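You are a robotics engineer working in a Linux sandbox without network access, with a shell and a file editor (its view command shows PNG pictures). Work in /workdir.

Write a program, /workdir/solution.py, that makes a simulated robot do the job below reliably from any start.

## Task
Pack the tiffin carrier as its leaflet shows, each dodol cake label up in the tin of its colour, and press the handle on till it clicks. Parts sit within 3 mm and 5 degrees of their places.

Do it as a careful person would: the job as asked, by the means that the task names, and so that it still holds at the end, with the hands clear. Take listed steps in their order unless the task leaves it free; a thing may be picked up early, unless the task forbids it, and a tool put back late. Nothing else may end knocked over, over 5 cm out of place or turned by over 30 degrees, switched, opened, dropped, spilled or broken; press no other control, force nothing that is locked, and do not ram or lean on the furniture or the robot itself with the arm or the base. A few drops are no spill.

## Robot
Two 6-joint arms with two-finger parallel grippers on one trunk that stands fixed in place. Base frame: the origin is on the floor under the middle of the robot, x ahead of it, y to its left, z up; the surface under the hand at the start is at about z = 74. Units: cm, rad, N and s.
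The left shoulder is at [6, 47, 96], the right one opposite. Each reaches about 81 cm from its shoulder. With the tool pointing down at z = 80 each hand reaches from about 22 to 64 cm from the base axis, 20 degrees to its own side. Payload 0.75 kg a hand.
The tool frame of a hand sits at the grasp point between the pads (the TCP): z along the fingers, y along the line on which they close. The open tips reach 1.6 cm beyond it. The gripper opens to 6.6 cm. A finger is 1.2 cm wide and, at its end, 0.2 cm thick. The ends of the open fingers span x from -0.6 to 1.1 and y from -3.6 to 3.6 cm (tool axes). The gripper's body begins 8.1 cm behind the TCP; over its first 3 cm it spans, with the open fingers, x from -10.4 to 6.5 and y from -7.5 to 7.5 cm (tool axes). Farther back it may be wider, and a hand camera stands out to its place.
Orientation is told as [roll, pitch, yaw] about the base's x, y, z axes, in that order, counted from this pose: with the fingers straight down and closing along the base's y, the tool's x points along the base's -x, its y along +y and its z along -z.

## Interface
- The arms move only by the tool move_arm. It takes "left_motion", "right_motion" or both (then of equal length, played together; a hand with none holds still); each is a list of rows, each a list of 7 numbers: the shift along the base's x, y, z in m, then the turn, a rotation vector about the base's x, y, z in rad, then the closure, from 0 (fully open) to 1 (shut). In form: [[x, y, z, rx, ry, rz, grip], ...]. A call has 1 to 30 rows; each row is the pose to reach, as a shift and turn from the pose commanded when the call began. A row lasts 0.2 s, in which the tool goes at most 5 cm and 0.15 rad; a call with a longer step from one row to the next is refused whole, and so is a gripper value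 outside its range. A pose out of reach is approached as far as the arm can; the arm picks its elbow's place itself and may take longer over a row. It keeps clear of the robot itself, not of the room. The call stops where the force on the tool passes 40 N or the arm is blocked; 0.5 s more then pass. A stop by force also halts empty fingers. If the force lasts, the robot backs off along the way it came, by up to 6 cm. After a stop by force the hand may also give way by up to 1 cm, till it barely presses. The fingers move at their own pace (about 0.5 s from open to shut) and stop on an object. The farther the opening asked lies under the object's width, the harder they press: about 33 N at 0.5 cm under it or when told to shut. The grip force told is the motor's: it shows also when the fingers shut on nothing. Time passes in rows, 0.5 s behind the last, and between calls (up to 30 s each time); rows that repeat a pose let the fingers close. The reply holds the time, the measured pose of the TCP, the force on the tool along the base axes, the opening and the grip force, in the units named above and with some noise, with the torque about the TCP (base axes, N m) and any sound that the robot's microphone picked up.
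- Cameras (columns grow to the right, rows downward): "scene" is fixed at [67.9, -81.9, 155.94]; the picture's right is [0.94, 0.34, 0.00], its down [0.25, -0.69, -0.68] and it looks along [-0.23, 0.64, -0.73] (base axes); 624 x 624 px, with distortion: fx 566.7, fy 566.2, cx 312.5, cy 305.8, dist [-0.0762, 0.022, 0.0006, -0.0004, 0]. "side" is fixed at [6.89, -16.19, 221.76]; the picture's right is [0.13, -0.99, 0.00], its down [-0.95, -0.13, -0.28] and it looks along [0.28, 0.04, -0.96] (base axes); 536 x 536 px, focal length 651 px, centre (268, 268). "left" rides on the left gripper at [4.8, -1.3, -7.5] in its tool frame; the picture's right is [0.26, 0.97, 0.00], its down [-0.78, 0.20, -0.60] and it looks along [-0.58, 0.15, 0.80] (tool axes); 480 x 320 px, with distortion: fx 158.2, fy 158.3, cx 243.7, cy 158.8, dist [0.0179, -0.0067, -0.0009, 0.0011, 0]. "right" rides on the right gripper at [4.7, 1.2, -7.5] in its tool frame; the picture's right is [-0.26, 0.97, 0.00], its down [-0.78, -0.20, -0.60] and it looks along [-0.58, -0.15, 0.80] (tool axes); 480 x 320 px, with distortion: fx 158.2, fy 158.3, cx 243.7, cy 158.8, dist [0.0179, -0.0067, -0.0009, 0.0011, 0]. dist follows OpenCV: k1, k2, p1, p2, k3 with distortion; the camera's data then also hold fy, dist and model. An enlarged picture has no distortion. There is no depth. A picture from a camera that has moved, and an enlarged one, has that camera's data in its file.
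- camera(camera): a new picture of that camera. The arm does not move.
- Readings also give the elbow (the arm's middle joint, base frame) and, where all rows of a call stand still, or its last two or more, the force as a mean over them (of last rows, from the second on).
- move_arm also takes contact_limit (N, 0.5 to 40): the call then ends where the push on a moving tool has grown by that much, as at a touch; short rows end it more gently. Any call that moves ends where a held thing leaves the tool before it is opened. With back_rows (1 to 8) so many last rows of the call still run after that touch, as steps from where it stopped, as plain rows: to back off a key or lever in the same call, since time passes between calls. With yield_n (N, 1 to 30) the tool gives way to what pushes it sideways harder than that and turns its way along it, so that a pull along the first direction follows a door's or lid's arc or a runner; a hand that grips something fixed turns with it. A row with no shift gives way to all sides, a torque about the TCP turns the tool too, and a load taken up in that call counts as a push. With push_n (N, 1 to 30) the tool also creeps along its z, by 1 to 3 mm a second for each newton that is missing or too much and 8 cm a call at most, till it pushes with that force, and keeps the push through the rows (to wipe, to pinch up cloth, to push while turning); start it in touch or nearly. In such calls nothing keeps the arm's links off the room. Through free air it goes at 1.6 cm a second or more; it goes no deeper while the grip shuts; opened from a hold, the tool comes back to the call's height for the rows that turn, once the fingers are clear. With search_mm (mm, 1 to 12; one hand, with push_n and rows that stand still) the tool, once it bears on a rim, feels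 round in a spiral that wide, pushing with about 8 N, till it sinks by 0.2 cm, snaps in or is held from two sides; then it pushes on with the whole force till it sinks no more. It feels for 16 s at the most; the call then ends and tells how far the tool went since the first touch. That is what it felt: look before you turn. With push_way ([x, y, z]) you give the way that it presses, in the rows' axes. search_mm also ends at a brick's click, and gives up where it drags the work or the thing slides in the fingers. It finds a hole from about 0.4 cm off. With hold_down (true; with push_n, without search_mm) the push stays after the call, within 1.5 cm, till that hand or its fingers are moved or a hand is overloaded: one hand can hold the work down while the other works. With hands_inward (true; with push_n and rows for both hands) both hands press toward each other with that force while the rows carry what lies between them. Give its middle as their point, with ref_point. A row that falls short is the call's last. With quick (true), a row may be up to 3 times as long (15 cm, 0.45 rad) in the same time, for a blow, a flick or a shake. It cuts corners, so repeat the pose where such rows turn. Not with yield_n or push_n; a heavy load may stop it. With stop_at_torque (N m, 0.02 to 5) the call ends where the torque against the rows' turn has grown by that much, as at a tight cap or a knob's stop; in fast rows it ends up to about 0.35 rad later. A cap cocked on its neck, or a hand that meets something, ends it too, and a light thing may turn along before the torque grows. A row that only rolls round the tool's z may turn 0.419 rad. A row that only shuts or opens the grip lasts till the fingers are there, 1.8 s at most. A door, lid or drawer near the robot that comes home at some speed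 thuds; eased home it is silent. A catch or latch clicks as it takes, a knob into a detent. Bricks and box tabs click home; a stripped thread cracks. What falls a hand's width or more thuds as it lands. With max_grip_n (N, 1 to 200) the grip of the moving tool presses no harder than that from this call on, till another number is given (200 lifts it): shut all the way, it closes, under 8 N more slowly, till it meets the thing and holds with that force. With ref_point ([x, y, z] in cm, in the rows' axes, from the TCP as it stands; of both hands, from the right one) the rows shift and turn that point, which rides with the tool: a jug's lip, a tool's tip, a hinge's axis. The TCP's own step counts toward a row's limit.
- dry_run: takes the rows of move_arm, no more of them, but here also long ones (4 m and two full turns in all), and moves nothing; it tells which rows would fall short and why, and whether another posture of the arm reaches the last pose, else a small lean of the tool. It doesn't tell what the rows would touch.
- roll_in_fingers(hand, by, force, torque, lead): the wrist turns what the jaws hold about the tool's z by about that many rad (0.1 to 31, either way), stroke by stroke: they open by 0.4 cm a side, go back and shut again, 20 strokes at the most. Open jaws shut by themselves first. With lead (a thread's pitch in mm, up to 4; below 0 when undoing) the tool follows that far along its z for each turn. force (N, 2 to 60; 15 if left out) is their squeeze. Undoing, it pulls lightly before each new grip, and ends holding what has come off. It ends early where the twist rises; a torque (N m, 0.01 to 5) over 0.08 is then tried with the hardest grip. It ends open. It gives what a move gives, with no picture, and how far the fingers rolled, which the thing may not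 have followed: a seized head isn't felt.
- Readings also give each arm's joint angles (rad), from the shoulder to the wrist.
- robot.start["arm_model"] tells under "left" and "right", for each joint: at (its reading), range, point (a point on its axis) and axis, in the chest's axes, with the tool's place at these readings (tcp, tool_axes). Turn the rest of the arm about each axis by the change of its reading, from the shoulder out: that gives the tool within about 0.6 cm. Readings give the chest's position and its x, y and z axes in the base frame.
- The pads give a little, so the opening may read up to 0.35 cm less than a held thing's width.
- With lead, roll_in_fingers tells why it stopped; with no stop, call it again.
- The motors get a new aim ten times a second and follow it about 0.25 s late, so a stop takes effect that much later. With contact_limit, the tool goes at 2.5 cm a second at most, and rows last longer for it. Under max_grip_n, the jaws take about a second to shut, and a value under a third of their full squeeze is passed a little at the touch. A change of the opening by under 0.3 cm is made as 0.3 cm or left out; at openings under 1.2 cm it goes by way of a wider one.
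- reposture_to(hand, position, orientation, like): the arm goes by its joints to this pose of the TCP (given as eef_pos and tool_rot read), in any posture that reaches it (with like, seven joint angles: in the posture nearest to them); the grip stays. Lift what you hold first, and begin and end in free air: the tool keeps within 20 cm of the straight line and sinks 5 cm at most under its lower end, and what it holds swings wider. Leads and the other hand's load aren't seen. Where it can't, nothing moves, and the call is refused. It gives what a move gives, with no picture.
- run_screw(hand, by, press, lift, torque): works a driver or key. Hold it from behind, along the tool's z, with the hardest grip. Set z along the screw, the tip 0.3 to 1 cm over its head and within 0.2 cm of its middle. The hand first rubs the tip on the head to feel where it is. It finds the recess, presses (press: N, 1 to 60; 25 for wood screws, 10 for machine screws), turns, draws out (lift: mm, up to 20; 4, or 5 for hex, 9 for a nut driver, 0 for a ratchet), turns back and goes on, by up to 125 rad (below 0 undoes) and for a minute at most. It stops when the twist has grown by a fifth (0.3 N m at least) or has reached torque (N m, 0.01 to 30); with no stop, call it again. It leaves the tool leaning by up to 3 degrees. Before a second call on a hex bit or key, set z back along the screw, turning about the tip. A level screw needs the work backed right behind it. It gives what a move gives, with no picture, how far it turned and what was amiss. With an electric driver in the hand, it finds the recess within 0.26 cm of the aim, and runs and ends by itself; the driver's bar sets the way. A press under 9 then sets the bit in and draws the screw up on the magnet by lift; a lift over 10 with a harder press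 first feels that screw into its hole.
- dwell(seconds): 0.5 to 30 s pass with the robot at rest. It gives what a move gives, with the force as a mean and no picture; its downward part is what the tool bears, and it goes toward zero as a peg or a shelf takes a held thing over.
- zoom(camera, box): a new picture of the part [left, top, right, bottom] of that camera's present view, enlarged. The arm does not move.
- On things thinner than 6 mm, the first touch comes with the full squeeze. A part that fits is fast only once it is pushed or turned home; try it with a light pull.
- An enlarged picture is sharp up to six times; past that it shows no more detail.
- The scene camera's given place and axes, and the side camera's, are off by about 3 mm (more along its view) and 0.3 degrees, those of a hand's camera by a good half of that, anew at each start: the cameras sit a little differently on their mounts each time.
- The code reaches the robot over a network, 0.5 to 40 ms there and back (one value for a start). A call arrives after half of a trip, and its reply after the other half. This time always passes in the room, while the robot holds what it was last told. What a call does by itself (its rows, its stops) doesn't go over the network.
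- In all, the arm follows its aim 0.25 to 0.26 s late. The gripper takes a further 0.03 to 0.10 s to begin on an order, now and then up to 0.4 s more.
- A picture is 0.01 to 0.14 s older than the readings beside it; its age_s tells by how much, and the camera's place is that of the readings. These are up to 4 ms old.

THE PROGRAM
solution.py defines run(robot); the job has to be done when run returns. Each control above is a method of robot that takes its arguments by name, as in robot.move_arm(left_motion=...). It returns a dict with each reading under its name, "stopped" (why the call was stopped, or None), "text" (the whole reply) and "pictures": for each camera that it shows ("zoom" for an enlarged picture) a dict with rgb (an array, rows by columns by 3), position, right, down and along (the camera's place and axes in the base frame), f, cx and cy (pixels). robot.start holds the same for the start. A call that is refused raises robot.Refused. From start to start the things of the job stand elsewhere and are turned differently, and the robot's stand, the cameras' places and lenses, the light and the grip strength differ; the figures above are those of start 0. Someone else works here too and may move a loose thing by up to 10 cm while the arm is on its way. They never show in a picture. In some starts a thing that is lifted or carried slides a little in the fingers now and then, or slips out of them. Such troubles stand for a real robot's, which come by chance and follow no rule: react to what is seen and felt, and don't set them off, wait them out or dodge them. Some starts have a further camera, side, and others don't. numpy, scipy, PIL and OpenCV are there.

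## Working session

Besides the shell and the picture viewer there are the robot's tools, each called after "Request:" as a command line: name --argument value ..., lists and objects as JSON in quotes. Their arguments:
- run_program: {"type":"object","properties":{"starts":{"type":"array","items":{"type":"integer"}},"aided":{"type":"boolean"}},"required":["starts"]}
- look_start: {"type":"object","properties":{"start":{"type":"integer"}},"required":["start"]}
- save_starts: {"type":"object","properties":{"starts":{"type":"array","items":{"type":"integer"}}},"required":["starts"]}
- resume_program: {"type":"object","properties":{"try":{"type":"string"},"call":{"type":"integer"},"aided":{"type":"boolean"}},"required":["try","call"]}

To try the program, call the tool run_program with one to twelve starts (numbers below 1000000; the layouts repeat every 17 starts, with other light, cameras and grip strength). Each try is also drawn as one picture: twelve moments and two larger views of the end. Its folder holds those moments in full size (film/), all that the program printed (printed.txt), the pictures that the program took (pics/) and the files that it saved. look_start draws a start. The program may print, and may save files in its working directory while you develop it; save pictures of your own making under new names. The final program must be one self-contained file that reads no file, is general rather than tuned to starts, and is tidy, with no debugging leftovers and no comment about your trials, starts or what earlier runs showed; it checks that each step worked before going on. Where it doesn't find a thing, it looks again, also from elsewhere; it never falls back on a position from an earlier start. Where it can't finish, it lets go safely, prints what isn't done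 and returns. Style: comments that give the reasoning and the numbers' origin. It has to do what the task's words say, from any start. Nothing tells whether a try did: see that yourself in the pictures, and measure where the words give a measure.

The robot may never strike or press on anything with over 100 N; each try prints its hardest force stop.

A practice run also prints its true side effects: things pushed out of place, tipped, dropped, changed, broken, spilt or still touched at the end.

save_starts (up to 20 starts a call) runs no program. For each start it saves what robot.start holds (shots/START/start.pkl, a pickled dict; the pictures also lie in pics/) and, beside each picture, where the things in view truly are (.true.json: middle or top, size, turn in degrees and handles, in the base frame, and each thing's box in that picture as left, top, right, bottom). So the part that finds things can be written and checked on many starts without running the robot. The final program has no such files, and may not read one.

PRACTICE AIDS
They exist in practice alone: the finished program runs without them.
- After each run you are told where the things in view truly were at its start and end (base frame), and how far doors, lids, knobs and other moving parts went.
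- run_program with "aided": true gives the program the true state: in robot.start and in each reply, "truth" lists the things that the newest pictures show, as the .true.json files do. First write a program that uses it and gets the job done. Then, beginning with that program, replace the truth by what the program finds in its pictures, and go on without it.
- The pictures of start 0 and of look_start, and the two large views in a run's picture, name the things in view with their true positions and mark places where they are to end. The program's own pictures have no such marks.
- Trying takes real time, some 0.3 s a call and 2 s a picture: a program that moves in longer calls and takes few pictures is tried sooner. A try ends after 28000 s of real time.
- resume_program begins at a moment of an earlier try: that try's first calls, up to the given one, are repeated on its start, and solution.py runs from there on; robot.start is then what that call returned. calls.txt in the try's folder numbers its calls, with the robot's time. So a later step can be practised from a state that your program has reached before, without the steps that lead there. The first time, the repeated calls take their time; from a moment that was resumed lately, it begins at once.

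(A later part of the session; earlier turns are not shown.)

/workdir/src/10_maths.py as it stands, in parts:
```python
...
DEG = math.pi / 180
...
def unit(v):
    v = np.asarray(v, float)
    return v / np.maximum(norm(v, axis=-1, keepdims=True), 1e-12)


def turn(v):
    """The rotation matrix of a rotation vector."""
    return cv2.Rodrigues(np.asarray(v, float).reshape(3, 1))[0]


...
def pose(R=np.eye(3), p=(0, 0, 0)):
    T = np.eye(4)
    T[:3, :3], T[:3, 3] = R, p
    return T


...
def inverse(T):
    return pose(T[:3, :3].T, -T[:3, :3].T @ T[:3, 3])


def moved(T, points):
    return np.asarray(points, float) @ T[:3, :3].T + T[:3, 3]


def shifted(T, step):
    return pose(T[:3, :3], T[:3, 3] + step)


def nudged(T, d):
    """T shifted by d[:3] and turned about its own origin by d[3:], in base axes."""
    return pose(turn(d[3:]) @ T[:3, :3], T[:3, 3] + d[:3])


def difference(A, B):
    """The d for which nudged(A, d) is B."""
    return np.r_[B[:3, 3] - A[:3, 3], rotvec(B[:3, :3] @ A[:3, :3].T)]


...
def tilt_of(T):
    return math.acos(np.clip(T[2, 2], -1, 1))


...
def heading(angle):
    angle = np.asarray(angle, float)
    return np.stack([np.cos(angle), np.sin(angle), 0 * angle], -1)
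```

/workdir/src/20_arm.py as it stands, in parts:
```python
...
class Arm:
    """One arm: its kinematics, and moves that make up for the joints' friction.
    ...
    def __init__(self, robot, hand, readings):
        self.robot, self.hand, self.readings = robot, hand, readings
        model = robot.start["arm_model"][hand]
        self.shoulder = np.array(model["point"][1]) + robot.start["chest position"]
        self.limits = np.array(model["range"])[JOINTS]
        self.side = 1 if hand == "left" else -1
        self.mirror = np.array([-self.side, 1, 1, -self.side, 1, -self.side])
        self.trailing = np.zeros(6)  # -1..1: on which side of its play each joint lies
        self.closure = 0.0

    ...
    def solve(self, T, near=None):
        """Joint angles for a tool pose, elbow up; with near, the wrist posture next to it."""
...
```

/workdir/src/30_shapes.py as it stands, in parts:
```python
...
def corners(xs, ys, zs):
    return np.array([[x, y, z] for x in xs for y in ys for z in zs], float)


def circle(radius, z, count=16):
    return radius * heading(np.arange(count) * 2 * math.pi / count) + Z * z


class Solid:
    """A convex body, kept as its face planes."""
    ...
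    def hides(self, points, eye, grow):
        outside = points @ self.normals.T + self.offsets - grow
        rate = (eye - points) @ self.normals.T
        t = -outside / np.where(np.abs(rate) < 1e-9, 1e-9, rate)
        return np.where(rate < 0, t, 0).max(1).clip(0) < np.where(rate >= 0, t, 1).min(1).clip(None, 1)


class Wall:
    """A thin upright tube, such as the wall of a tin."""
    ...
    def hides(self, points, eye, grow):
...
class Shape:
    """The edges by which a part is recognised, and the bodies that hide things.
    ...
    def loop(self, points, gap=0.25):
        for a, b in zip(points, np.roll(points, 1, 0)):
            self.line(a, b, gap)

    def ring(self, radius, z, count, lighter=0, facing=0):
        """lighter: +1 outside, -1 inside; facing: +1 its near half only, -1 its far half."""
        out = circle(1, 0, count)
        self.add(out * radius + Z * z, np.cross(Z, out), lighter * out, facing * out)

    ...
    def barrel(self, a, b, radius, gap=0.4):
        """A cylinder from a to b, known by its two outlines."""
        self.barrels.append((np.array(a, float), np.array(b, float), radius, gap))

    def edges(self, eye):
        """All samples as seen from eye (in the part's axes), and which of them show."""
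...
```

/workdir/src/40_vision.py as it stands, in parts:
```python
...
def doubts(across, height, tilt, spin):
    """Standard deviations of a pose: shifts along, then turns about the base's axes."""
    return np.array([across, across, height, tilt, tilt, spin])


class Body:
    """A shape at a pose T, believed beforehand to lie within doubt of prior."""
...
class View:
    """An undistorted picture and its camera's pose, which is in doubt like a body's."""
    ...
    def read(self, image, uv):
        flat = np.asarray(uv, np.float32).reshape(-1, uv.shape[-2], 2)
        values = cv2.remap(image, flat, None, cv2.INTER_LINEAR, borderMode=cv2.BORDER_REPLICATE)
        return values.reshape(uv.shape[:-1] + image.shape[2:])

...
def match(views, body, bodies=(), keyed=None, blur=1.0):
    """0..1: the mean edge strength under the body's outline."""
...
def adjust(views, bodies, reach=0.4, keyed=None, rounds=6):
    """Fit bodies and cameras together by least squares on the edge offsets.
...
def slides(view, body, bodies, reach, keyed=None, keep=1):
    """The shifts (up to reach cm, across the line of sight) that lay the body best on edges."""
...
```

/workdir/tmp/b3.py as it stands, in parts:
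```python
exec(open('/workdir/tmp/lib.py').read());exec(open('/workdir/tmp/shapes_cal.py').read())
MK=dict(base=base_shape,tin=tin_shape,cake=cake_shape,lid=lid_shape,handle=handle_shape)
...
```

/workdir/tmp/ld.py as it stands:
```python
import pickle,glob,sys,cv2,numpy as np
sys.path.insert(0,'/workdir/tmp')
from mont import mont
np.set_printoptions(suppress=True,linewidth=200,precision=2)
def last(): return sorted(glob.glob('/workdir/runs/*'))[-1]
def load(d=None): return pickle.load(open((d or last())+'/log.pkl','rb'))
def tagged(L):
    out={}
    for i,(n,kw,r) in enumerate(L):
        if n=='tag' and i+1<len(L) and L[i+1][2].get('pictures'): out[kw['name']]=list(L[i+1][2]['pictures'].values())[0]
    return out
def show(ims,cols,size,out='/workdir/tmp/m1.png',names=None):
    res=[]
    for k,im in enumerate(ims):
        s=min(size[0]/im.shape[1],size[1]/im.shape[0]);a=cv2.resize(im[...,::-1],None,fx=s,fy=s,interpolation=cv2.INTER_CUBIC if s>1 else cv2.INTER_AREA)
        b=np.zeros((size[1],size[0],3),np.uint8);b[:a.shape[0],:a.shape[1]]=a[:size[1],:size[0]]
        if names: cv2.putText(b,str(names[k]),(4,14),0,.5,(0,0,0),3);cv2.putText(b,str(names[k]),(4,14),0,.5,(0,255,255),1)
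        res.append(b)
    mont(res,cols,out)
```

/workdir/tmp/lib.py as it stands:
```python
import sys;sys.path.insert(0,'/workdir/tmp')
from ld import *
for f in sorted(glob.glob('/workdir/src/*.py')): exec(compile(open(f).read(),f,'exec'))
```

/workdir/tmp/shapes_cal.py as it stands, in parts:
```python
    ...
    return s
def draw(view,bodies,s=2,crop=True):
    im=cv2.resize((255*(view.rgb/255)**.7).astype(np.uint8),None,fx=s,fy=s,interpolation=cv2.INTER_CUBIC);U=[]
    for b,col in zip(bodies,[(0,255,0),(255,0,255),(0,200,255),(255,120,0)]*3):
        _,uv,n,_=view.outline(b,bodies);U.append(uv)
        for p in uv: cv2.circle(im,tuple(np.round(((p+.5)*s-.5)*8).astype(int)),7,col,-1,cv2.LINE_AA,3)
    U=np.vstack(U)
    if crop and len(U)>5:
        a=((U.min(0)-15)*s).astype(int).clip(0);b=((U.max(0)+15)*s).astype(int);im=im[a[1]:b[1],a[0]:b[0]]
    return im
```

View /workdir/tmp/m1.png

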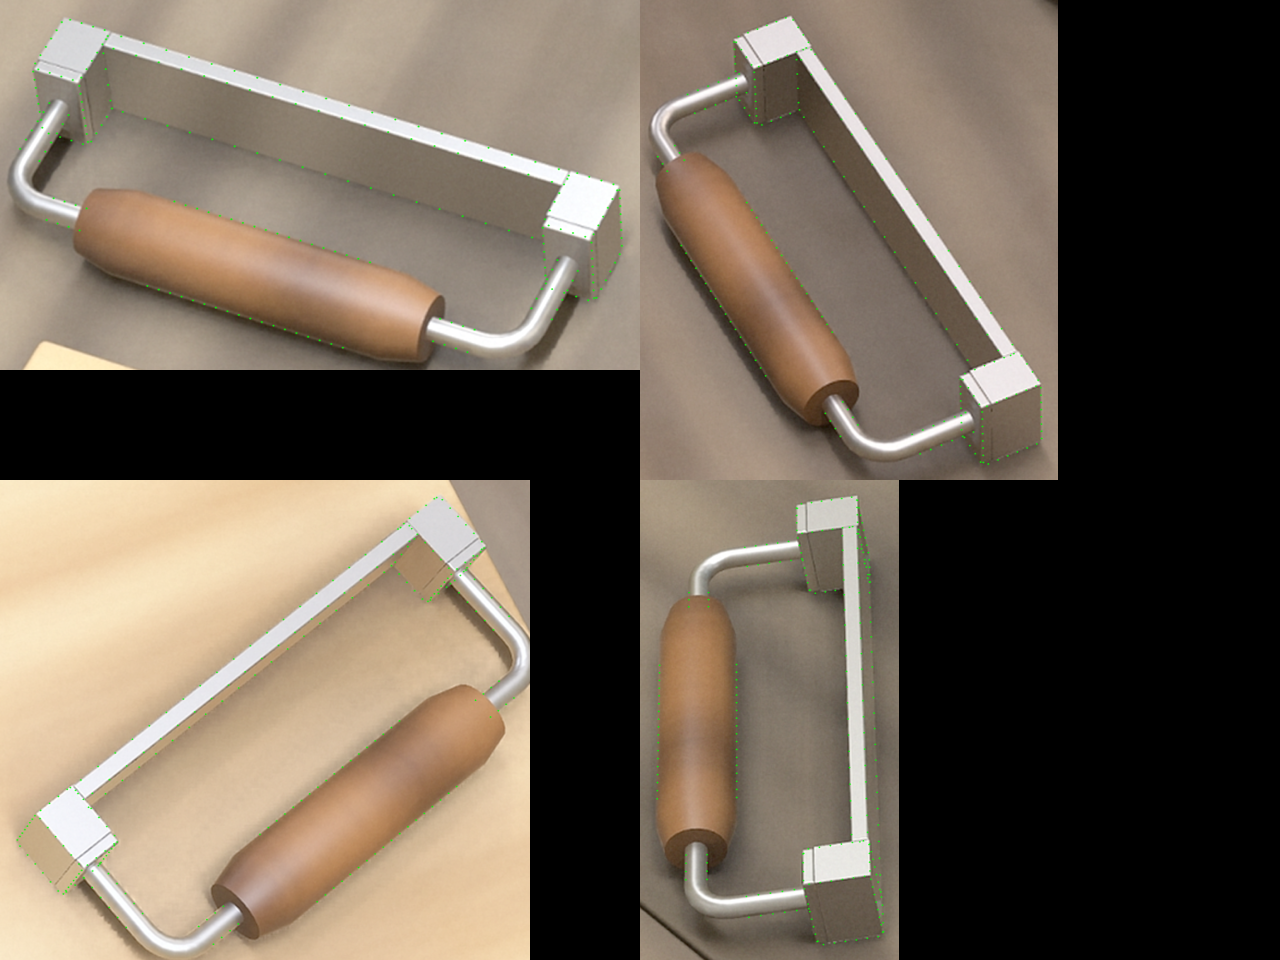

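```bash
cd /workdir; cat > src/35_parts.py <<'E'
# A tin's axes: origin in the middle of its rim, z up, x through its lugs or straps.
RIM, WALL, TIN_HEIGHT, PITCH = 5.0, 4.86, 4.5, 4.0  # WALL: the middle of the wall
STRAP, STRAP_TOP, LUG_BOTTOM = 5.7, 15.4, -1.65
CAKE_RADIUS, CAKE_HEIGHT = 2.8, 2.6  # a cake's origin is the middle of its label
SKIRT, KNOB_TOP = 0.6, 2.2  # below and above the lid's origin, which sits in the rim's plane
GRIP_HEIGHT, GRIP_RADIUS = 4.0, 0.9  # the handle's origin is under the middle of its bar


def bowl():
    """A tin without lugs: a dark rim, light inside."""
    shape = Shape()
    shape.ring(4.765, 0, 90, -1, 1)
    shape.ring(4.765, -0.16, 90, -1, -1)
    shape.ring(5.015, 0, 48, 1, -1)
    shape.ring(5.015, -0.11, 48, 0, 1)
    shape.ring(4.94, -3.92, 36, 0, 1)
    shape.barrel([0, 0, -3.92], [0, 0, -0.3], 4.94)
    shape.solids.append(Wall(WALL, -4.3, -0.05))
    return shape


def tin_shape():
    shape = bowl()
    for k in (-1, 1):
        shape.box([5.17 * k, 6.24 * k], [-1.025, 1.025], [LUG_BOTTOM, -0.64], 0.2)
        shape.loop(corners([5.48 * k, 5.925 * k], [-0.71, 0.71], [-0.64])[[0, 1, 3, 2]], 0.2)
    return shape


def base_shape():
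    shape = bowl()
    for x in (-STRAP, STRAP):
        shape.box([x - 0.15, x + 0.15], [-0.6, 0.6], [-3.7, 14.8], 0.6)
        shape.loop([[x, -0.6, 14.8], [x, -0.25, STRAP_TOP], [x, 0.25, STRAP_TOP], [x, 0.6, 14.8]], 0.2)
    return shape


def cake_shape():
    shape = Shape()
    shape.ring(1.505, 0, 36, -1)  # the white label, and the coloured ring on it
    shape.ring(1.38, 0, 24, 1)
    shape.ring(1.27, 0, 24, -1)
    shape.ring(2.78, -0.46, 72, 0, -1)
    shape.ring(2.72, -CAKE_HEIGHT, 72, 0, 1)
    shape.barrel([0, 0, -2.4], [0, 0, -0.5], 2.78, 0.2)
    shape.solids.append(Solid(np.vstack([circle(2.7, -2.55), circle(2.7, -0.45), circle(2.45, 0)])))
    return shape


def lid_shape():
    shape = Shape()
    shape.ring(5.045, 0.24, 100, 0, -1)
    shape.ring(5.045, 0, 100, 0, 1)
    shape.ring(1.085, 1.93, 36, 1, -1)  # the dark knob
    shape.ring(1.085, 0.71, 36, 1, 1)
    shape.barrel([0, 0, 0.75], [0, 0, 1.85], 1.085, 0.2)
    shape.solids.append(Solid(np.vstack([circle(5, 0.03), circle(5, 0.2), circle(1, 0.65)])))
    shape.solids.append(Solid(np.vstack([circle(1.03, 0.7), circle(1.03, 1.9)])))
    return shape


def handle_shape():
    shape = Shape()
    shape.box([-5.17, 5.17], [-1.0, 1.0], [0.02, 0.38], 0.5)
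    shape.barrel([-2.4, 0, GRIP_HEIGHT], [2.4, 0, GRIP_HEIGHT], GRIP_RADIUS, 0.25)
    shape.solids.append(Solid(np.vstack([circle(r, x)[:, ::-1] + Z * GRIP_HEIGHT for r, x in
                                         ((0.62, -3.5), (0.86, -2.4), (0.86, 2.4), (0.62, 3.5))])))
    for k in (-1, 1):
        shape.box([5.17 * k, 6.24 * k], [-1.02, 1.02], [0, 1.47])
        shape.barrel([STRAP * k, 0, 1.6], [STRAP * k, 0, 3.0], 0.235, 0.25)
        shape.barrel([3.6 * k, 0, GRIP_HEIGHT], [4.7 * k, 0, GRIP_HEIGHT], 0.235, 0.25)
    return shape


def gripper_shape(opening, side):
    """The gripper's bodies in tool axes: two fingers, their rail, two cameras, the wrist."""
    shape, g = Shape(), opening / 2
    for k in (-1, 1):
        shape.solids.append(Solid(np.vstack([
            corners([-0.6, 0.8], [k * g, k * (g + 0.25)], [1.6]),
            corners([-2.05, 2.05], [k * (g + 0.3), k * (g + 2.2)], [-3.6]),
            corners([-2.65, 2.65], [k * (g + 0.6), k * (g + 2.7)], [-5.4, -6.2]),
            corners([-2.2, 1.7], [k * (g + 0.7), k * (g + 2.6)], [-8.1])])))
    for box in (([-3.2, 2.2], [-7.5, 7.5], [-9.9, -7.8]),
                ([3.6, 6.5], [-1.25 * side - 2.2, -1.25 * side + 2.2], [-9.6, -7.7]),
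                ([-10.4, -6.5], [-2.2, 2.2], [-12.9, -8.9]),
                ([-6.5, -4], [-1.3, 1.3], [-12.6, -11]),
                ([-4, 2.5], [-2.8, 2.8], [-22, -9.9])):
        shape.solids.append(Solid(corners(*box)))
    return shape


SHAPES = {"base": base_shape(), "tin": tin_shape(), "cake": cake_shape(), "lid": lid_shape(),
          "handle": handle_shape()}


E
python3 - <<'E'
s=open('/workdir/tmp/shapes_cal.py').read()
open('/workdir/tmp/lib.py','a').write('\n'+s[s.index('def draw('):]+'''
def kind_of(n): return 'base' if n.startswith('green tiffin') else n.split()[-1]
def truth_of(L): return [kw['T'] for n,kw,r in L if n=='tag' and kw['name']=='truth'][0]
''')
E
cat > tmp/b5.py <<'E'
exec(open('/workdir/tmp/lib.py').read())
class FR: pass
OFF=dict(base=-5.45,tin=2.25,cake=1.3,lid=-.8,handle=-2.45)
ims=[];R_=[]
for s in (0,2,6,9,10,12):
    L=load(f'/workdir/runs/008_start{s}');t=tagged(L);T=truth_of(L);fr=FR();fr.start=L[0][2]
    for i,(n,kw,r) in enumerate(L):
        if n!='tag' or 'tool' not in kw: continue
        hand,name=kw['name'].split(':');k=kind_of(name);tr=T[name];c=np.array(tr['centre'])
        vs=[View(t[cn+':'+name],doubts(.15,.15,.004,.004)) for cn in ('scene','side') if cn+':'+name in t]
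        best=None
        for R in ([turn(Z*(y+tr['yaw']*DEG))@turn(X*sg*tr['tilt']*DEG) for y in (0,math.pi) for sg in (1,-1)] if k=='handle' else [turn(heading(a)*tr['tilt']*DEG)@turn(Z*tr['yaw']*DEG) for a in np.arange(0,6.2,.8 if tr['tilt'] else 9)]):
            b=Body(SHAPES[k],pose(R,c+OFF[k]*R[:,2]),doubts(.05,.05,.05 if tr['tilt'] else .001,.01))
            for v in vs: v.T=v.told; v.T=shifted(v.T,-slides(v,b,[],1.5)[0])
            adjust(vs,[b],.3);m=match(vs,b)
            if best is None or m>best[0]: best=(m,b.T)
        b=Body(SHAPES[k],best[1]);v=View(t[kw['name']],doubts(.7,.7,.07,.03))
        v.screens.append((gripper_shape(6.6,1),v,inverse(v.told)@kw['tool'],.1));v.screens[0][0].solids=v.screens[0][0].solids[:2]
        bb=None
        for sh in slides(v,b,[],3,keep=3):
            v.T=shifted(v.told,-sh);adjust([v],[b],.5,rounds=8);m=match([v],b)
            if bb is None or m>bb[0]: bb=(m,v.T)
        v.T=bb[1];true=v.T@inverse(v.told)@kw['tool'];e=difference(kw['tool'],true)
        a=Arm(fr,hand,dict(L[i+1][2]));q=a.solve(kw['tool']);dq=a.solve(true,q)-q
        print(f"{s:2d} {kw['name'][:16]:16s} m {best[0]:.2f} {bb[0]:.2f} p",e[:3],'rot',(e[3:]/DEG).round(1),'dq',(dq/DEG).round(1),'q',q.round(1));R_.append((s,hand,k,q,dq))
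        if s in(2,10): ims.append(draw(v,[b]))
show(ims,4,(400,320))
E
time python3 tmp/b5.py
```

```text
 0 left:yellow tiff m 0.81 0.62 p [0.2  0.01 0.3 ] rot [-2.   0.4  1.1] dq [-0.8  0.  -0.6  2.2  0.4 -0.4] q [ 0.3  0.7  1.2  0.   1.1 -0. ]
 0 left:purple tiff m 0.81 0.64 p [-0.06 -0.26  0.41] rot [-1.3  1.   0.9] dq [-0.4 -0.2 -0.4  1.7  0.3 -0.1] q [ 0.9  0.7  1.3 -0.   1.2  0. ]
 0 right:green dodo m 0.77 0.70 p [ 0.11  0.1  -0.11] rot [ 0.7 -1.5 -0. ] dq [-0.5 -0.3  0.8  1.8 -1.7 -1.9] q [-0.3  0.1  2.3  0.   0.8  0. ]
 0 right:yellow dod m 0.76 0.79 p [-0.48  0.27  0.22] rot [3.5 1.4 0. ] dq [-0.7 -1.5  2.4  3.7 -2.8 -2.4] q [ 1.   0.6  1.4 -0.   1.1 -0. ]
 0 right:tiffin lid m 0.92 0.84 p [ 0.03 -0.05 -0.07] rot [ 2.5 -2.2 -0.4] dq [-1.4 -0.9  1.7  3.6 -2.8 -3.4] q [-0.1  0.3  1.9  0.   0.9  0. ]
 0 right:tiffin han m 0.73 0.44 p [-0.28  0.47  0.2 ] rot [ 2.3  0.3 -0.4] dq [-0.2 -0.8  0.9  2.4 -1.5 -1.2] q [0.8 0.4 1.8 0.  0.9 0. ]
 2 left:yellow tiff m 0.82 0.74 p [ 0.12  0.17 -0.19] rot [1.7 1.7 1.1] dq [ 0.2  1.9 -3.2 -1.2  3.4  1.6] q [ 0.3  0.7  1.2 -0.   1.2  0. ]
 2 left:purple tiff m 0.75 0.68 p [ 0.43  0.48 -0.34] rot [3.1 0.5 1.1] dq [-0.1  2.2 -3.6 -1.7  4.2  1.5] q [ 0.9  0.8  1.1  0.   1.2 -0. ]
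 2 right:green dodo m 0.77 0.75 p [ 0.1  -0.34 -0.08] rot [ 0.5 -2.1 -0.4] dq [-1.1 -0.6  1.2  1.3 -2.6 -1.6] q [-0.2  0.2  2.1  0.   0.8 -0. ]
 2 right:tiffin lid m 0.92 0.87 p [ 0.2  -0.33 -0.07] rot [ 0.8 -2.  -0.3] dq [-0.8 -0.6  1.3  1.2 -2.5 -1.2] q [-0.1  0.5  1.6  0.   1.   0. ]
 2 right:tiffin han m 0.71 0.52 p [-0.04  0.94  0.05] rot [ 2.4 -0.9  2. ] dq [ 0.3 -0.3  0.6  1.5 -2.4 -2.4] q [ 0.7  0.6  1.5 -0.   1.1 -0. ]
 6 left:yellow tiff m 0.84 0.74 p [-0.01 -0.39 -0.14] rot [ 1.4 -1.8 -2.5] dq [ 0.8  0.2  0.2 -2.  -1.1 -1.1] q [ 0.6  0.8  1.2 -0.   0.8  0. ]
 6 left:purple tiff m 0.84 0.67 p [ 0.02 -0.05 -0.12] rot [ 1.3 -0.8 -0.1] dq [ 0.7 -0.1  0.5 -1.6 -0.8  1.2] q [0.2 0.6 1.4 0.  1.1 0. ]
 6 right:green dodo m 0.78 0.73 p [ 0.22  0.91 -0.14] rot [ 0.4 -2.5  0.4] dq [ 1.6  0.4 -0.2 -2.1 -2.1  2.6] q [0.8 0.3 2.  0.  0.9 0. ]
 6 right:yellow dod m 0.75 0.74 p [-0.31  1.02  0.25] rot [-1.4 -3.8  1.6] dq [ 2.1 -0.9  1.8 -4.5 -3.1  2.5] q [ 0.6  0.8  1.2 -0.   0.9  0. ]
 6 right:tiffin lid m 0.92 0.87 p [ 0.22  0.55 -0.06] rot [-1.2 -3.3  0.4] dq [ 2.5 -0.5  1.  -3.9 -2.8  5. ] q [0.4 0.1 2.3 0.  0.8 0. ]
 6 right:tiffin han m 0.71 0.44 p [0.46 0.35 0.49] rot [ 0.5 -2.2  1.1] dq [ 0.3 -0.8  0.4 -0.3 -1.8 -0.7] q [0.3 0.6 1.4 0.  1.1 0. ]
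 9 left:yellow tiff m 0.80 0.69 p [-0.13  0.64 -0.39] rot [ 0.3  3.5 -0.8] dq [-1.   1.9 -3.4  1.5  4.9 -2.2] q [ 0.3  0.8  1.1 -0.   0.9  0. ]
 9 left:purple tiff m 0.82 0.48 p [-0.01  0.8  -0.38] rot [ 1.8  1.  -0.6] dq [-0.4  0.6 -0.3 -0.8  1.6 -0.7] q [ 0.7  0.7  1.3  0.   1.2 -0. ]
 9 right:green dodo m 0.80 0.71 p [-0.28  0.01  0.15] rot [-0.7  1.   0. ] dq [ 0.3  0.  -0.4 -0.7  1.5  0.5] q [ 0.   0.7  1.3 -0.   1.1 -0. ]
 9 right:yellow dod m 0.77 0.79 p [ 0.15 -0.53  0.1 ] rot [-1.6 -0.2 -0.2] dq [-0.1  0.1 -0.3 -1.1  1.5  0.5] q [ 1.   0.7  1.2 -0.   1.2  0. ]
 9 right:tiffin lid m 0.82 0.87 p [ 0.03 -0.49  0.09] rot [-1.9  0.1 -0.1] dq [ 0.1  0.2 -0.5 -1.5  1.8  1. ] q [ 0.8  0.4  1.8 -0.   0.9 -0. ]
10 left:yellow tiff m 0.82 0.67 p [-0.15  0.22  0.24] rot [-2.1 -1.2 -0.6] dq [-1.  -1.6  2.6  2.1 -2.3 -2.3] q [0.1 0.8 1.1 0.  1.3 0. ]
10 left:purple tiff m 0.80 0.68 p [-0.24 -0.13  0.45] rot [-2.3  0.6  0.1] dq [-0.5 -1.3  1.2  2.3 -1.3 -1.6] q [ 0.9  0.5  1.6 -0.   1.   0. ]
10 right:green dodo m 0.75 0.72 p [ 0.12  0.27 -0.17] rot [ 0.5 -3.  -0.2] dq [ 0.7 -1.   1.9 -0.4 -3.9  1.1] q [ 0.3  0.   2.4  0.   0.7 -0. ]
10 right:yellow dod m 0.80 0.76 p [-0.1   0.81  0.03] rot [ 2.1 -0.9  0.4] dq [ 0.4 -0.3  0.7  0.7 -2.6 -0.2] q [ 0.9  0.7  1.3  0.   1.1 -0. ]
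10 right:tiffin lid m 0.92 0.85 p [ 0.23  0.29 -0.24] rot [ 0.8 -2.   0.1] dq [ 0.2 -0.5  1.4  0.3 -3.1 -0.1] q [ 0.3  0.5  1.6 -0.   1.  -0. ]
10 right:tiffin han m 0.66 0.66 p [ 0.14  0.77 -0.03] rot [ 1.1 -0.9 -1.1] dq [ 0.6  0.2 -0.3  0.2 -1.4  1.5] q [ 0.7  0.4  1.8 -0.   1.   0. ]
12 left:yellow tiff m 0.83 0.73 p [ 0.18 -0.15  0.02] rot [-1.3 -0.6 -0.4] dq [-0.4 -0.1  0.2  1.3 -0.9 -1.6] q [ 0.3  0.4  1.7  0.   1.  -0. ]
12 left:purple tiff m 0.84 0.73 p [ 0.31 -0.24  0.23] rot [-1.   0.2 -0.5] dq [-0.4  0.3 -1.   1.3  0.2 -1.3] q [ 0.6  0.7  1.2 -0.   1.   0. ]
12 right:yellow dod m 0.77 0.71 p [-0.2  -0.88 -0.05] rot [ 1.9  3.2 -1. ] dq [-1.7  0.6 -1.8  3.7  3.9 -2.2] q [ 0.3  0.8  1.2 -0.   0.7  0. ]
12 right:tiffin lid m 0.92 0.88 p [-0.14 -0.29  0.17] rot [ 2.7  3.3 -0.3] dq [-2.   1.1 -2.   3.8  3.9 -3.9] q [0.2 0.3 1.9 0.  0.9 0. ]
12 right:tiffin han m 0.70 0.46 p [-0.38 -0.86 -0.26] rot [-2.6  1.7 -1.2] dq [ 0.1 -0.  -0.4 -2.5  3.4  2.7] q [ 0.6  0.8  1.2  0.   0.6 -0. ]
real	0m10.158s
user	0m10.259s
sys	0m0.636s
```

View /workdir/tmp/m1.png

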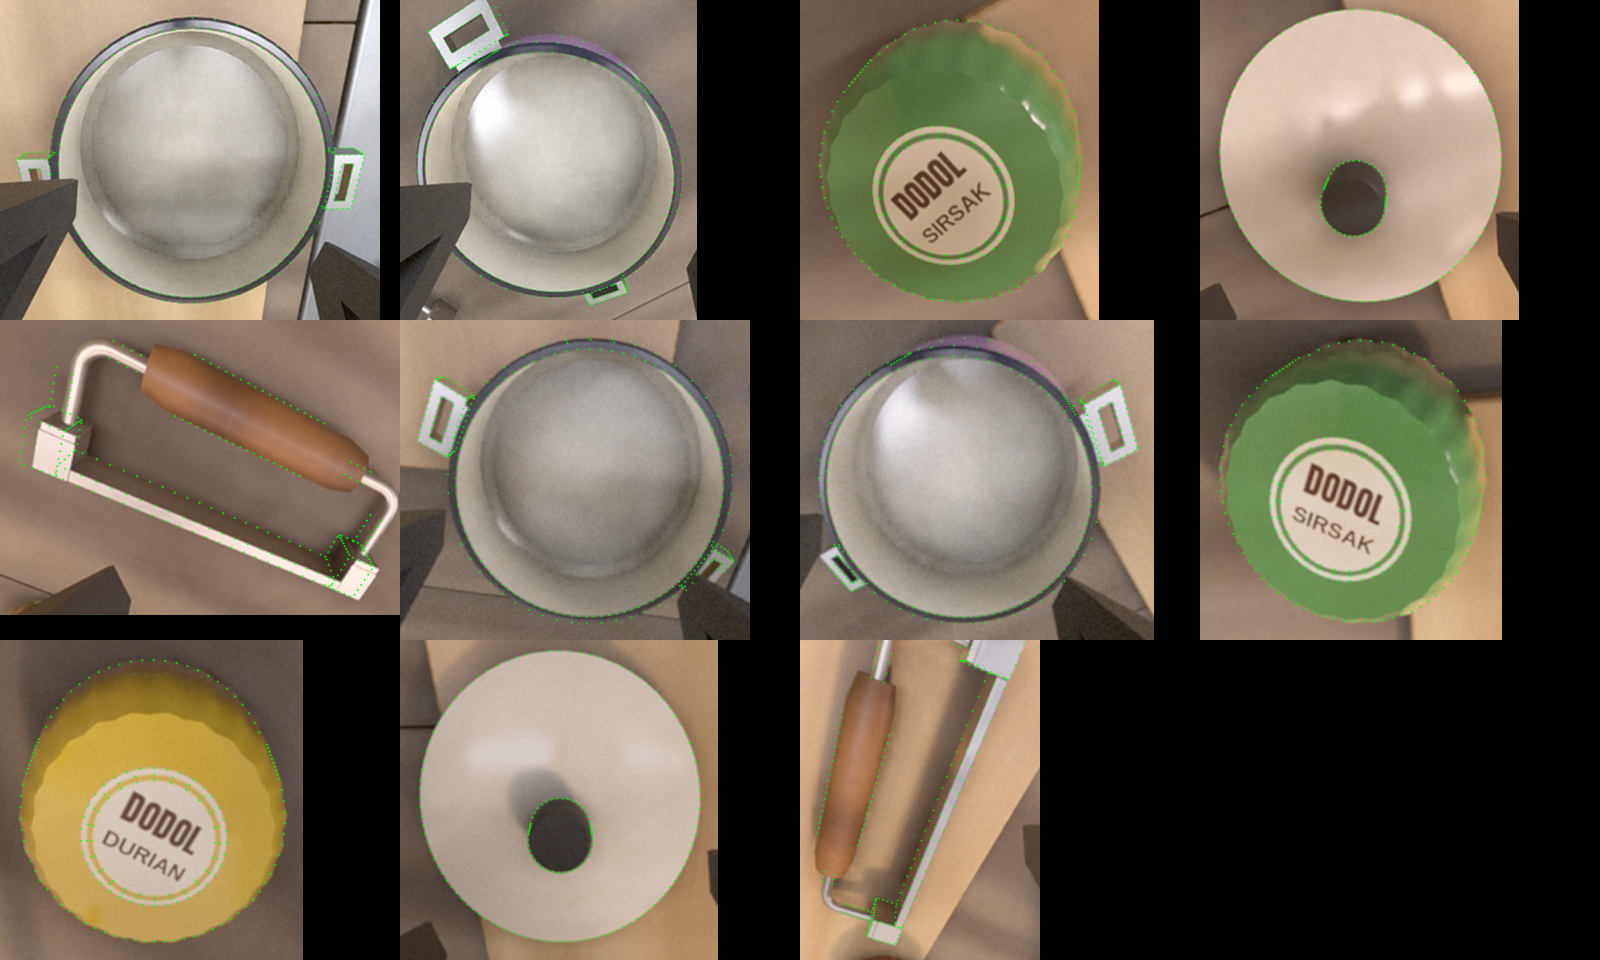

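```bash
cd /workdir; cat > src/40_vision.py <<'E'
# ----------------------------------------------------------------------------
# Seeing: fitting the shapes' edges to the edges in pictures
# ----------------------------------------------------------------------------

def doubts(across, height, tilt, spin):
    """Standard deviations of a pose: shifts along, then turns about the base's axes."""
    return np.array([across, across, height, tilt, tilt, spin])


SURE = doubts(1e-3, 1e-3, 1e-5, 1e-5)
# Fixed draws from a normal distribution, to spread trial poses over a doubt.
DRAWS = np.vstack([np.zeros(6), np.random.default_rng(0).normal(size=(399, 6))])


class Body:
    """A shape at a pose T, believed beforehand to lie within doubt of prior."""

    def __init__(self, shape, T, doubt=SURE):
        self.shape, self.T, self.prior, self.doubt = shape, T, T, doubt


class View:
    """An undistorted picture. T, in doubt like a body's pose, is the pose of what
    carries the camera: the tool for a hand's camera, else the camera itself."""

    def __init__(self, picture, doubt=SURE, tool=None):
        axes = np.c_[picture["right"], picture["down"], picture["along"]]
        told = pose(Rotation.from_matrix(axes).as_matrix(), picture["position"])
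        self.T = self.prior = told if tool is None else tool
        self.mount, self.doubt = inverse(self.T) @ told, doubt
        self.f, self.centre = picture["f"], np.array([picture["cx"], picture["cy"]])
        self.rgb = np.asarray(picture["rgb"], np.float32)
        self.size = np.array(self.rgb.shape[1::-1])
        self.screens = []  # (shape, the body or view it is fixed to, its pose on that, margin)
        # The root evens out contrast between dark and light surroundings.
        self.image = cv2.GaussianBlur(np.sqrt(self.rgb / 255 + 0.01), (0, 0), 0.7)
        self.cache = {}

    @property
    def camera(self):
        return self.T @ self.mount

    def project(self, points):
        C = self.camera
        c = (points - C[:3, 3]) @ C[:3, :3]
        return self.centre + self.f * c[..., :2] / np.maximum(c[..., 2:], 0.1)

    def scale(self, point):
        """Pixels to a centimetre near point."""
        return self.f / max(moved(inverse(self.camera), point)[2], 1.0)

    def from_above(self, middle, reach, scale=8.0):
        """The picture as if the camera looked straight down at the square round middle.

        In it, a thing that is moved over the table keeps its size and nearly its outline.
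        """
        eye, size = self.camera[:3, 3], int(2 * reach * scale)
        centre = size / 2 + scale * (eye - middle)[:2] * [1, -1]
        square = corners([-reach, reach], [-reach, reach], [0]) / 4 + middle
        warp = cv2.getPerspectiveTransform(
            np.float32(self.project(square)), np.float32(size / 2 + scale * (square - middle)[:, :2] * [1, -1]))
        rgb = cv2.warpPerspective(self.rgb, warp, (size, size), borderMode=cv2.BORDER_REPLICATE)
        return View(dict(rgb=rgb, position=eye, right=X, down=-Y, along=-Z, f=scale * (eye - middle)[2],
                         cx=centre[0], cy=centre[1]))

    def screen(self, *bodies):
        self.screens += [(body.shape, body, np.eye(4), 0.08) for body in bodies]

    def shows(self, points, own=None):
        """Which points are in the picture and behind no screen but the body own."""
        uv = self.project(points)
        seen = np.all((uv > 2) & (uv < self.size - 3), -1)
        for shape, owner, T, margin in self.screens:
            if owner is not own or shape is not own.shape:
                back = inverse(owner.T @ T)
                seen &= ~shape.hides(moved(back, points), moved(back, self.camera[:3, 3]), margin)
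        return seen

    def read(self, image, uv):
        flat = np.asarray(uv, np.float32).reshape(-1, uv.shape[-2], 2)
        values = cv2.remap(image, flat, None, cv2.INTER_LINEAR, borderMode=cv2.BORDER_REPLICATE)
        return values.reshape(uv.shape[:-1] + image.shape[2:])

    def slope(self, blur):
        """The colours' slopes along both picture axes at this blur, and a faint edge's slope."""
        blur = round(2 * max(blur, 0.8)) / 2
        if blur not in self.cache:
            smooth = cv2.GaussianBlur(self.image, (0, 0), blur)
            dx, dy = (cv2.Sobel(smooth, cv2.CV_32F, *k, scale=1 / 8) for k in ((1, 0), (0, 1)))
            grain = np.median(np.hypot(dx[::4, ::4], dy[::4, ::4]).sum(2))
            self.cache[blur] = dx, dy, max(2.5 * grain, 0.02 / blur)
        return self.cache[blur]

    def strength(self, uv, normals, signs, blur):
        """0..1: how much of an edge lies at uv across the normals, lighter where signs say."""
        dx, dy, faint = self.slope(blur)
        return edge_strength(self.read(dx, uv), self.read(dy, uv), normals, signs, faint)

    def strength_maps(self, step, border):
        """The strength at every step-th pixel, for 16 normals with a sign and 8 without."""
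        if (step, border) not in self.cache:
            dx, dy, faint = self.slope(0.6 * step)
            maps = [edge_strength(dx[::step, ::step], dy[::step, ::step],
                                  np.float32(heading(k * math.pi / 8)[:2]), np.float32(k < 16), faint)
                    for k in range(24)]
            self.cache[step, border] = np.pad(np.float32(maps), ((0, 0), (border, border + 1), (border, border + 1)))
        return self.cache[step, border]

    def outline(self, body, keyed=None):
        """The body's edge samples that show: their points, pixels, normals and signs."""
        T = body.T
        s, seen = body.shape.edges(moved(inverse(T), self.camera[:3, 3]))
        s = s[seen if keyed is None else seen & ((s[:, 12] > 0) == keyed)]
        s = s[self.shows(moved(T, s[:, :3]), body)]
        points = moved(T, s[:, :3])
        uv = self.project(points)
        tangents = unit(self.project(points + 0.01 * s[:, 3:6] @ T[:3, :3].T) - uv)
        normals = tangents[:, ::-1] * [1, -1]
        lighter = self.project(points + 0.01 * s[:, 6:9] @ T[:3, :3].T) - uv
        return points, uv, normals, np.sign((lighter * normals).sum(1).round(9))

    def rates(self, points, normals, pivot):
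        """Pixels by which points cross their edges for each of six motions about pivot."""
        C = self.camera
        c = (points - C[:3, 3]) @ C[:3, :3]
        across = (np.c_[normals, -(normals * c[:, :2]).sum(1) / c[:, 2]] * self.f / c[:, 2:]) @ C[:3, :3].T
        return np.c_[across, np.cross(points - pivot, across)]


def edge_strength(dx, dy, normals, signs, faint):
    """Slope across an edge counts for it and slope along it against it; it saturates past faint."""
    across = dx * normals[..., :1] + dy * normals[..., 1:]
    along = dy * normals[..., :1] - dx * normals[..., 1:]
    ones = np.ones(3, np.float32)
    size = (np.where(signs == 0, np.abs(across) @ ones, signs * (across @ ones)) - np.abs(along) @ ones).clip(0)
    return size / (size + faint)


def match(views, body, keyed=None):
    """0..1: the mean edge strength under the body's outline; little if little of it shows."""
    total, count = 0.0, 0
    for view in views:
        _, uv, normals, signs = view.outline(body, keyed)
        if len(uv):
            total += view.strength(uv, normals, signs, 1.0).sum()
            count += len(uv)
    return total / (count + 10)


def edge_offsets(view, body, reach):
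    """For each edge sample: its point, normal, the offset (px) to the picture's edge, a weight."""
    points, uv, normals, signs = view.outline(body)
    if len(uv) == 0:
        return points, normals, np.zeros(0), np.zeros(0)
    reach = max(reach * view.scale(body.T[:3, 3]), 2.0)
    ticks = np.linspace(-reach, reach, 21)
    profile = view.strength(uv[:, None] + ticks[:, None] * normals[:, None], normals[:, None],
                            signs[:, None], reach / 8)
    left, mid, right = profile[:, :-2], profile[:, 1:-1], profile[:, 2:]
    merit = mid * ((mid > left) & (mid >= right)) * np.exp(-1.5 * (ticks[1:-1] / reach) ** 2)
    best = (np.arange(len(uv)), merit.argmax(1))
    fine = 0.5 * (left[best] - right[best]) / np.minimum(left[best] - 2 * mid[best] + right[best], -1e-6)
    return (points, normals, ticks[1:-1][best[1]] + fine.clip(-0.5, 0.5) * (ticks[1] - ticks[0]),
            mid[best] ** 2 * (merit[best] > 0))


def adjust(views, bodies, reach=0.3, rounds=6):
    """Fit bodies and cameras together by least squares on the edge offsets.

    Edges are sought within reach cm at first and ever nearer after. The priors
    hold whatever the pictures leave open.
    """
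    free = [*views, *bodies]
    stiffness = np.diag(np.concatenate([k.doubt for k in free]) ** -2.0)
    for span in np.geomspace(reach, 0.1, rounds):
        rows, offsets, weights, widths = [], [], [], []
        for v, view in enumerate(views):
            for b, body in enumerate(bodies, len(views)):
                points, normals, offset, weight = edge_offsets(view, body, span)
                J = np.zeros((len(points), len(free), 6))
                J[:, b] = view.rates(points, normals, body.T[:3, 3])
                J[:, v] = -view.rates(points, normals, view.T[:3, 3])
                rows.append(J.reshape(len(points), 6 * len(free)))
                offsets.append(offset)
                weights.append(weight)
                widths.append(np.full(len(points), max(0.35 * span * view.scale(body.T[:3, 3]), 0.7)))
        J, offset, weight, width = (np.concatenate(k) for k in (rows, offsets, weights, widths))
        pull = np.concatenate([difference(k.T, k.prior) for k in free])
        d = 0 * pull
        for _ in range(4):
            # Edge errors are far from independent, hence twice the width as their deviation.
            w = weight / (1 + ((offset - J @ d) / width) ** 2) ** 2 / (2 * width) ** 2
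            d = np.linalg.solve(J.T @ (w[:, None] * J) + stiffness, J.T @ (w * offset) + stiffness @ pull)
        for k, step in zip(free, d.reshape(-1, 6)):
            k.T = nudged(k.T, step)


def scan(view, body, poses, reach, grain=0.15, keyed=None, apart=None):
    """Try each of poses at every shift across the line of sight, up to reach cm in steps of grain.

    Gives (score, pose) pairs, the best first: one for each of poses or, with
    apart, one for each place that is the best within so many cm.
    """
    start, scale = body.T, view.scale(body.T[:3, 3])
    step = max(2, round(grain * scale))
    border = 4 * math.ceil(reach * scale / step / 4)
    maps, width = view.strength_maps(step, border), 2 * border + 1
    scores = np.zeros((len(poses), width, width), np.float32)
    for score, body.T in zip(scores, poses):
        _, uv, normals, signs = view.outline(body, keyed)
        sector = np.round(np.arctan2(normals[:, 1], normals[:, 0]) * 8 / math.pi).astype(int)
        sector = np.where(signs == 0, 16 + sector % 8, (sector + 8 * (signs < 0)) % 16)
        picks = np.c_[sector, np.round(uv / step).astype(int)][::1 + len(uv) // 200]
        for k, u, v in picks:
            score += maps[k, v:v + width, u:u + width]
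        score /= len(picks) + 10
    body.T = start
    if apart is None:
        peaks = [(k, *divmod(score.argmax(), width)) for k, score in enumerate(scores)]
    else:
        best = scores.max(0)
        tops = np.argwhere((best == ndimage.maximum_filter(best, round(2 * apart * scale / step))) & (best > 0.1))
        peaks = [(scores[:, v, u].argmax(), v, u) for v, u in tops]
    peaks.sort(key=lambda peak: -scores[peak])
    return [(scores[k, v, u], shifted(poses[k], view.camera[:3, :2] @ [u - border, v - border] * step / scale))
            for k, v, u in peaks]


def seek(view, body, doubt, reach, trials=60, poses=None):
    """The pose, within about doubt of the body's, at which it suits this one picture best.

    Edge fits stick at wrong edges a few millimetres off, so the most promising
    of many trial poses are fitted, and then poses close to the best of these.
    """
    kept = body.T, body.prior, body.doubt, view.T, view.prior, view.doubt
    view.prior, view.doubt, body.doubt = view.T, SURE, 2 * doubt
    poses = [nudged(body.T, d * doubt) for d in DRAWS[:trials]] if poses is None else poses
    best = (-1.0, body.T)
    for grain, count in ((0.2, 4), (0.1, 3)):
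        for _, T in scan(view, body, poses, reach, grain)[:count]:
            body.T = body.prior = T
            adjust([view], [body])
            best = max(best, (match([view], body), body.T), key=lambda pair: pair[0])
        poses, reach = [nudged(best[1], 0.4 * d * doubt) for d in DRAWS[-trials // 2:]], 0.8
    body.T, body.prior, body.doubt, view.T, view.prior, view.doubt = kept
    return best


E
python3 - <<'E'
s=open('/workdir/tmp/lib.py').read()
s=s.replace("view.outline(b,bodies)","view.outline(b)")
open('/workdir/tmp/lib.py','w').write(s)
E
cat > tmp/b6.py <<'E'
exec(open('/workdir/tmp/lib.py').read());import time
OFF=dict(base=-5.45,tin=2.25,cake=1.3,lid=-.8,handle=-2.45)
ims=[];rng=np.random.default_rng(1)
for s in (0,2,6,9,10,12):
    L=load(f'/workdir/runs/008_start{s}');t=tagged(L);T=truth_of(L)
    for i,(n,kw,r) in enumerate(L):
        if n!='tag' or 'tool' not in kw: continue
        hand,name=kw['name'].split(':');k=kind_of(name);tr=T[name];c=np.array(tr['centre'])
        if k in('cake','lid') and s>2: continue
        v=View(t['scene:'+name]);best=(-1,None)
        for R in ([turn(Z*(y+tr['yaw']*DEG))@turn(X*sg*tr['tilt']*DEG) for y in (0,math.pi) for sg in (1,-1)] if k=='handle' else [turn(Z*tr['yaw']*DEG)]):
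            b=Body(SHAPES[k],pose(R,c+OFF[k]*R[:,2]));best=max(best,seek(v,b,doubts(.3,.3,.08,.03),1.5),key=lambda p:p[0])
        P=best[1].copy();P[:3,3]=c+OFF[k]*P[:3,2]
        v=View(t[kw['name']],doubts(.5,.4,.04,.03),kw['tool']);g=gripper_shape(6.6,1);g.solids=g.solids[:2];v.screens.append((g,v,np.eye(4),.1))
        res=[];t0=time.time()
        for j in range(4):
            b=Body(SHAPES[k],nudged(P,rng.normal(size=6)*doubts(.5,.3,.03,.03)));res.append(seek(v,b,doubts(.5,.5,.06,.06),3))
        top=max(res,key=lambda p:p[0]);D=np.array([difference(top[1],r[1]) for r in res])
        print(f"{s:2d} {kw['name'][:16]:16s} scene {best[0]:.2f} tilt {tilt_of(P)/DEG:.1f}/{tr['tilt']} hand",np.array([r[0] for r in res]),'spread',np.abs(D[:,:3]).max().round(2),(np.abs(D[:,3:5]).max()/DEG).round(1),f'{(time.time()-t0)/4:.2f}s')
        if k=='handle' or s in(9,10): b.T=top[1];ims.append(draw(v,[b]))
show(ims,5,(320,260))
E
time python3 tmp/b6.py
```

```text
 0 left:yellow tiff scene 0.77 tilt 0.4/0 hand [0.73 0.73 0.73 0.73] spread 0.0 0.0 0.17s
 0 left:purple tiff scene 0.77 tilt 6.6/7 hand [0.73 0.73 0.73 0.73] spread 0.0 0.0 0.17s
 0 right:green dodo scene 0.68 tilt 1.2/0 hand [0.68 0.68 0.68 0.68] spread 0.01 0.4 0.13s
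 0 right:yellow dod scene 0.70 tilt 0.4/0 hand [0.76 0.76 0.76 0.76] spread 0.01 1.0 0.13s
 0 right:tiffin lid scene 0.86 tilt 8.4/9 hand [0.84 0.84 0.84 0.84] spread 0.01 0.8 0.14s
 0 right:tiffin han scene 0.64 tilt 92.6/92 hand [0.69 0.68 0.62 0.61] spread 0.33 13.6 0.22s
 2 left:yellow tiff scene 0.80 tilt 0.5/0 hand [0.74 0.74 0.74 0.74] spread 0.0 0.1 0.15s
 2 left:purple tiff scene 0.75 tilt 0.3/0 hand [0.68 0.68 0.68 0.6 ] spread 0.0 0.0 0.16s
 2 right:green dodo scene 0.71 tilt 11.9/12 hand [0.69 0.69 0.69 0.69] spread 0.0 1.1 0.13s
 2 right:tiffin lid scene 0.85 tilt 7.0/8 hand [0.84 0.84 0.84 0.84] spread 0.0 0.5 0.14s
 2 right:tiffin han scene 0.68 tilt 89.6/92 hand [0.64 0.64 0.64 0.64] spread 0.04 0.8 0.22s
 6 left:yellow tiff scene 0.81 tilt 0.3/0 hand [0.74 0.74 0.74 0.74] spread 0.0 0.0 0.17s
 6 left:purple tiff scene 0.80 tilt 0.4/0 hand [0.75 0.75 0.75 0.75] spread 0.0 0.1 0.14s
 6 right:tiffin han scene 0.66 tilt 91.4/92 hand [0.69 0.68 0.69 0.64] spread 1.16 3.4 0.22s
 9 left:yellow tiff scene 0.78 tilt 0.2/0 hand [0.68 0.68 0.68 0.68] spread 0.0 0.0 0.16s
 9 left:purple tiff scene 0.78 tilt 0.2/0 hand [0.69 0.69 0.69 0.69] spread 0.0 0.1 0.15s
10 left:yellow tiff scene 0.79 tilt 0.1/0 hand [0.68 0.68 0.68 0.68] spread 0.0 0.0 0.15s
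10 left:purple tiff scene 0.79 tilt 5.7/6 hand [0.68 0.68 0.68 0.68] spread 0.0 0.0 0.16s
10 right:tiffin han scene 0.66 tilt 92.6/92 hand [0.55 0.66 0.57 0.66] spread 0.95 9.1 0.23s
12 left:yellow tiff scene 0.79 tilt 0.2/0 hand [0.73 0.73 0.73 0.73] spread 0.0 0.0 0.15s
12 left:purple tiff scene 0.80 tilt 7.8/8 hand [0.73 0.73 0.73 0.73] spread 0.0 0.0 0.17s
12 right:tiffin han scene 0.68 tilt 91.6/92 hand [0.61 0.61 0.57 0.61] spread 0.17 3.3 0.22s
real	0m22.440s
user	0m22.245s
sys	0m0.344s
```

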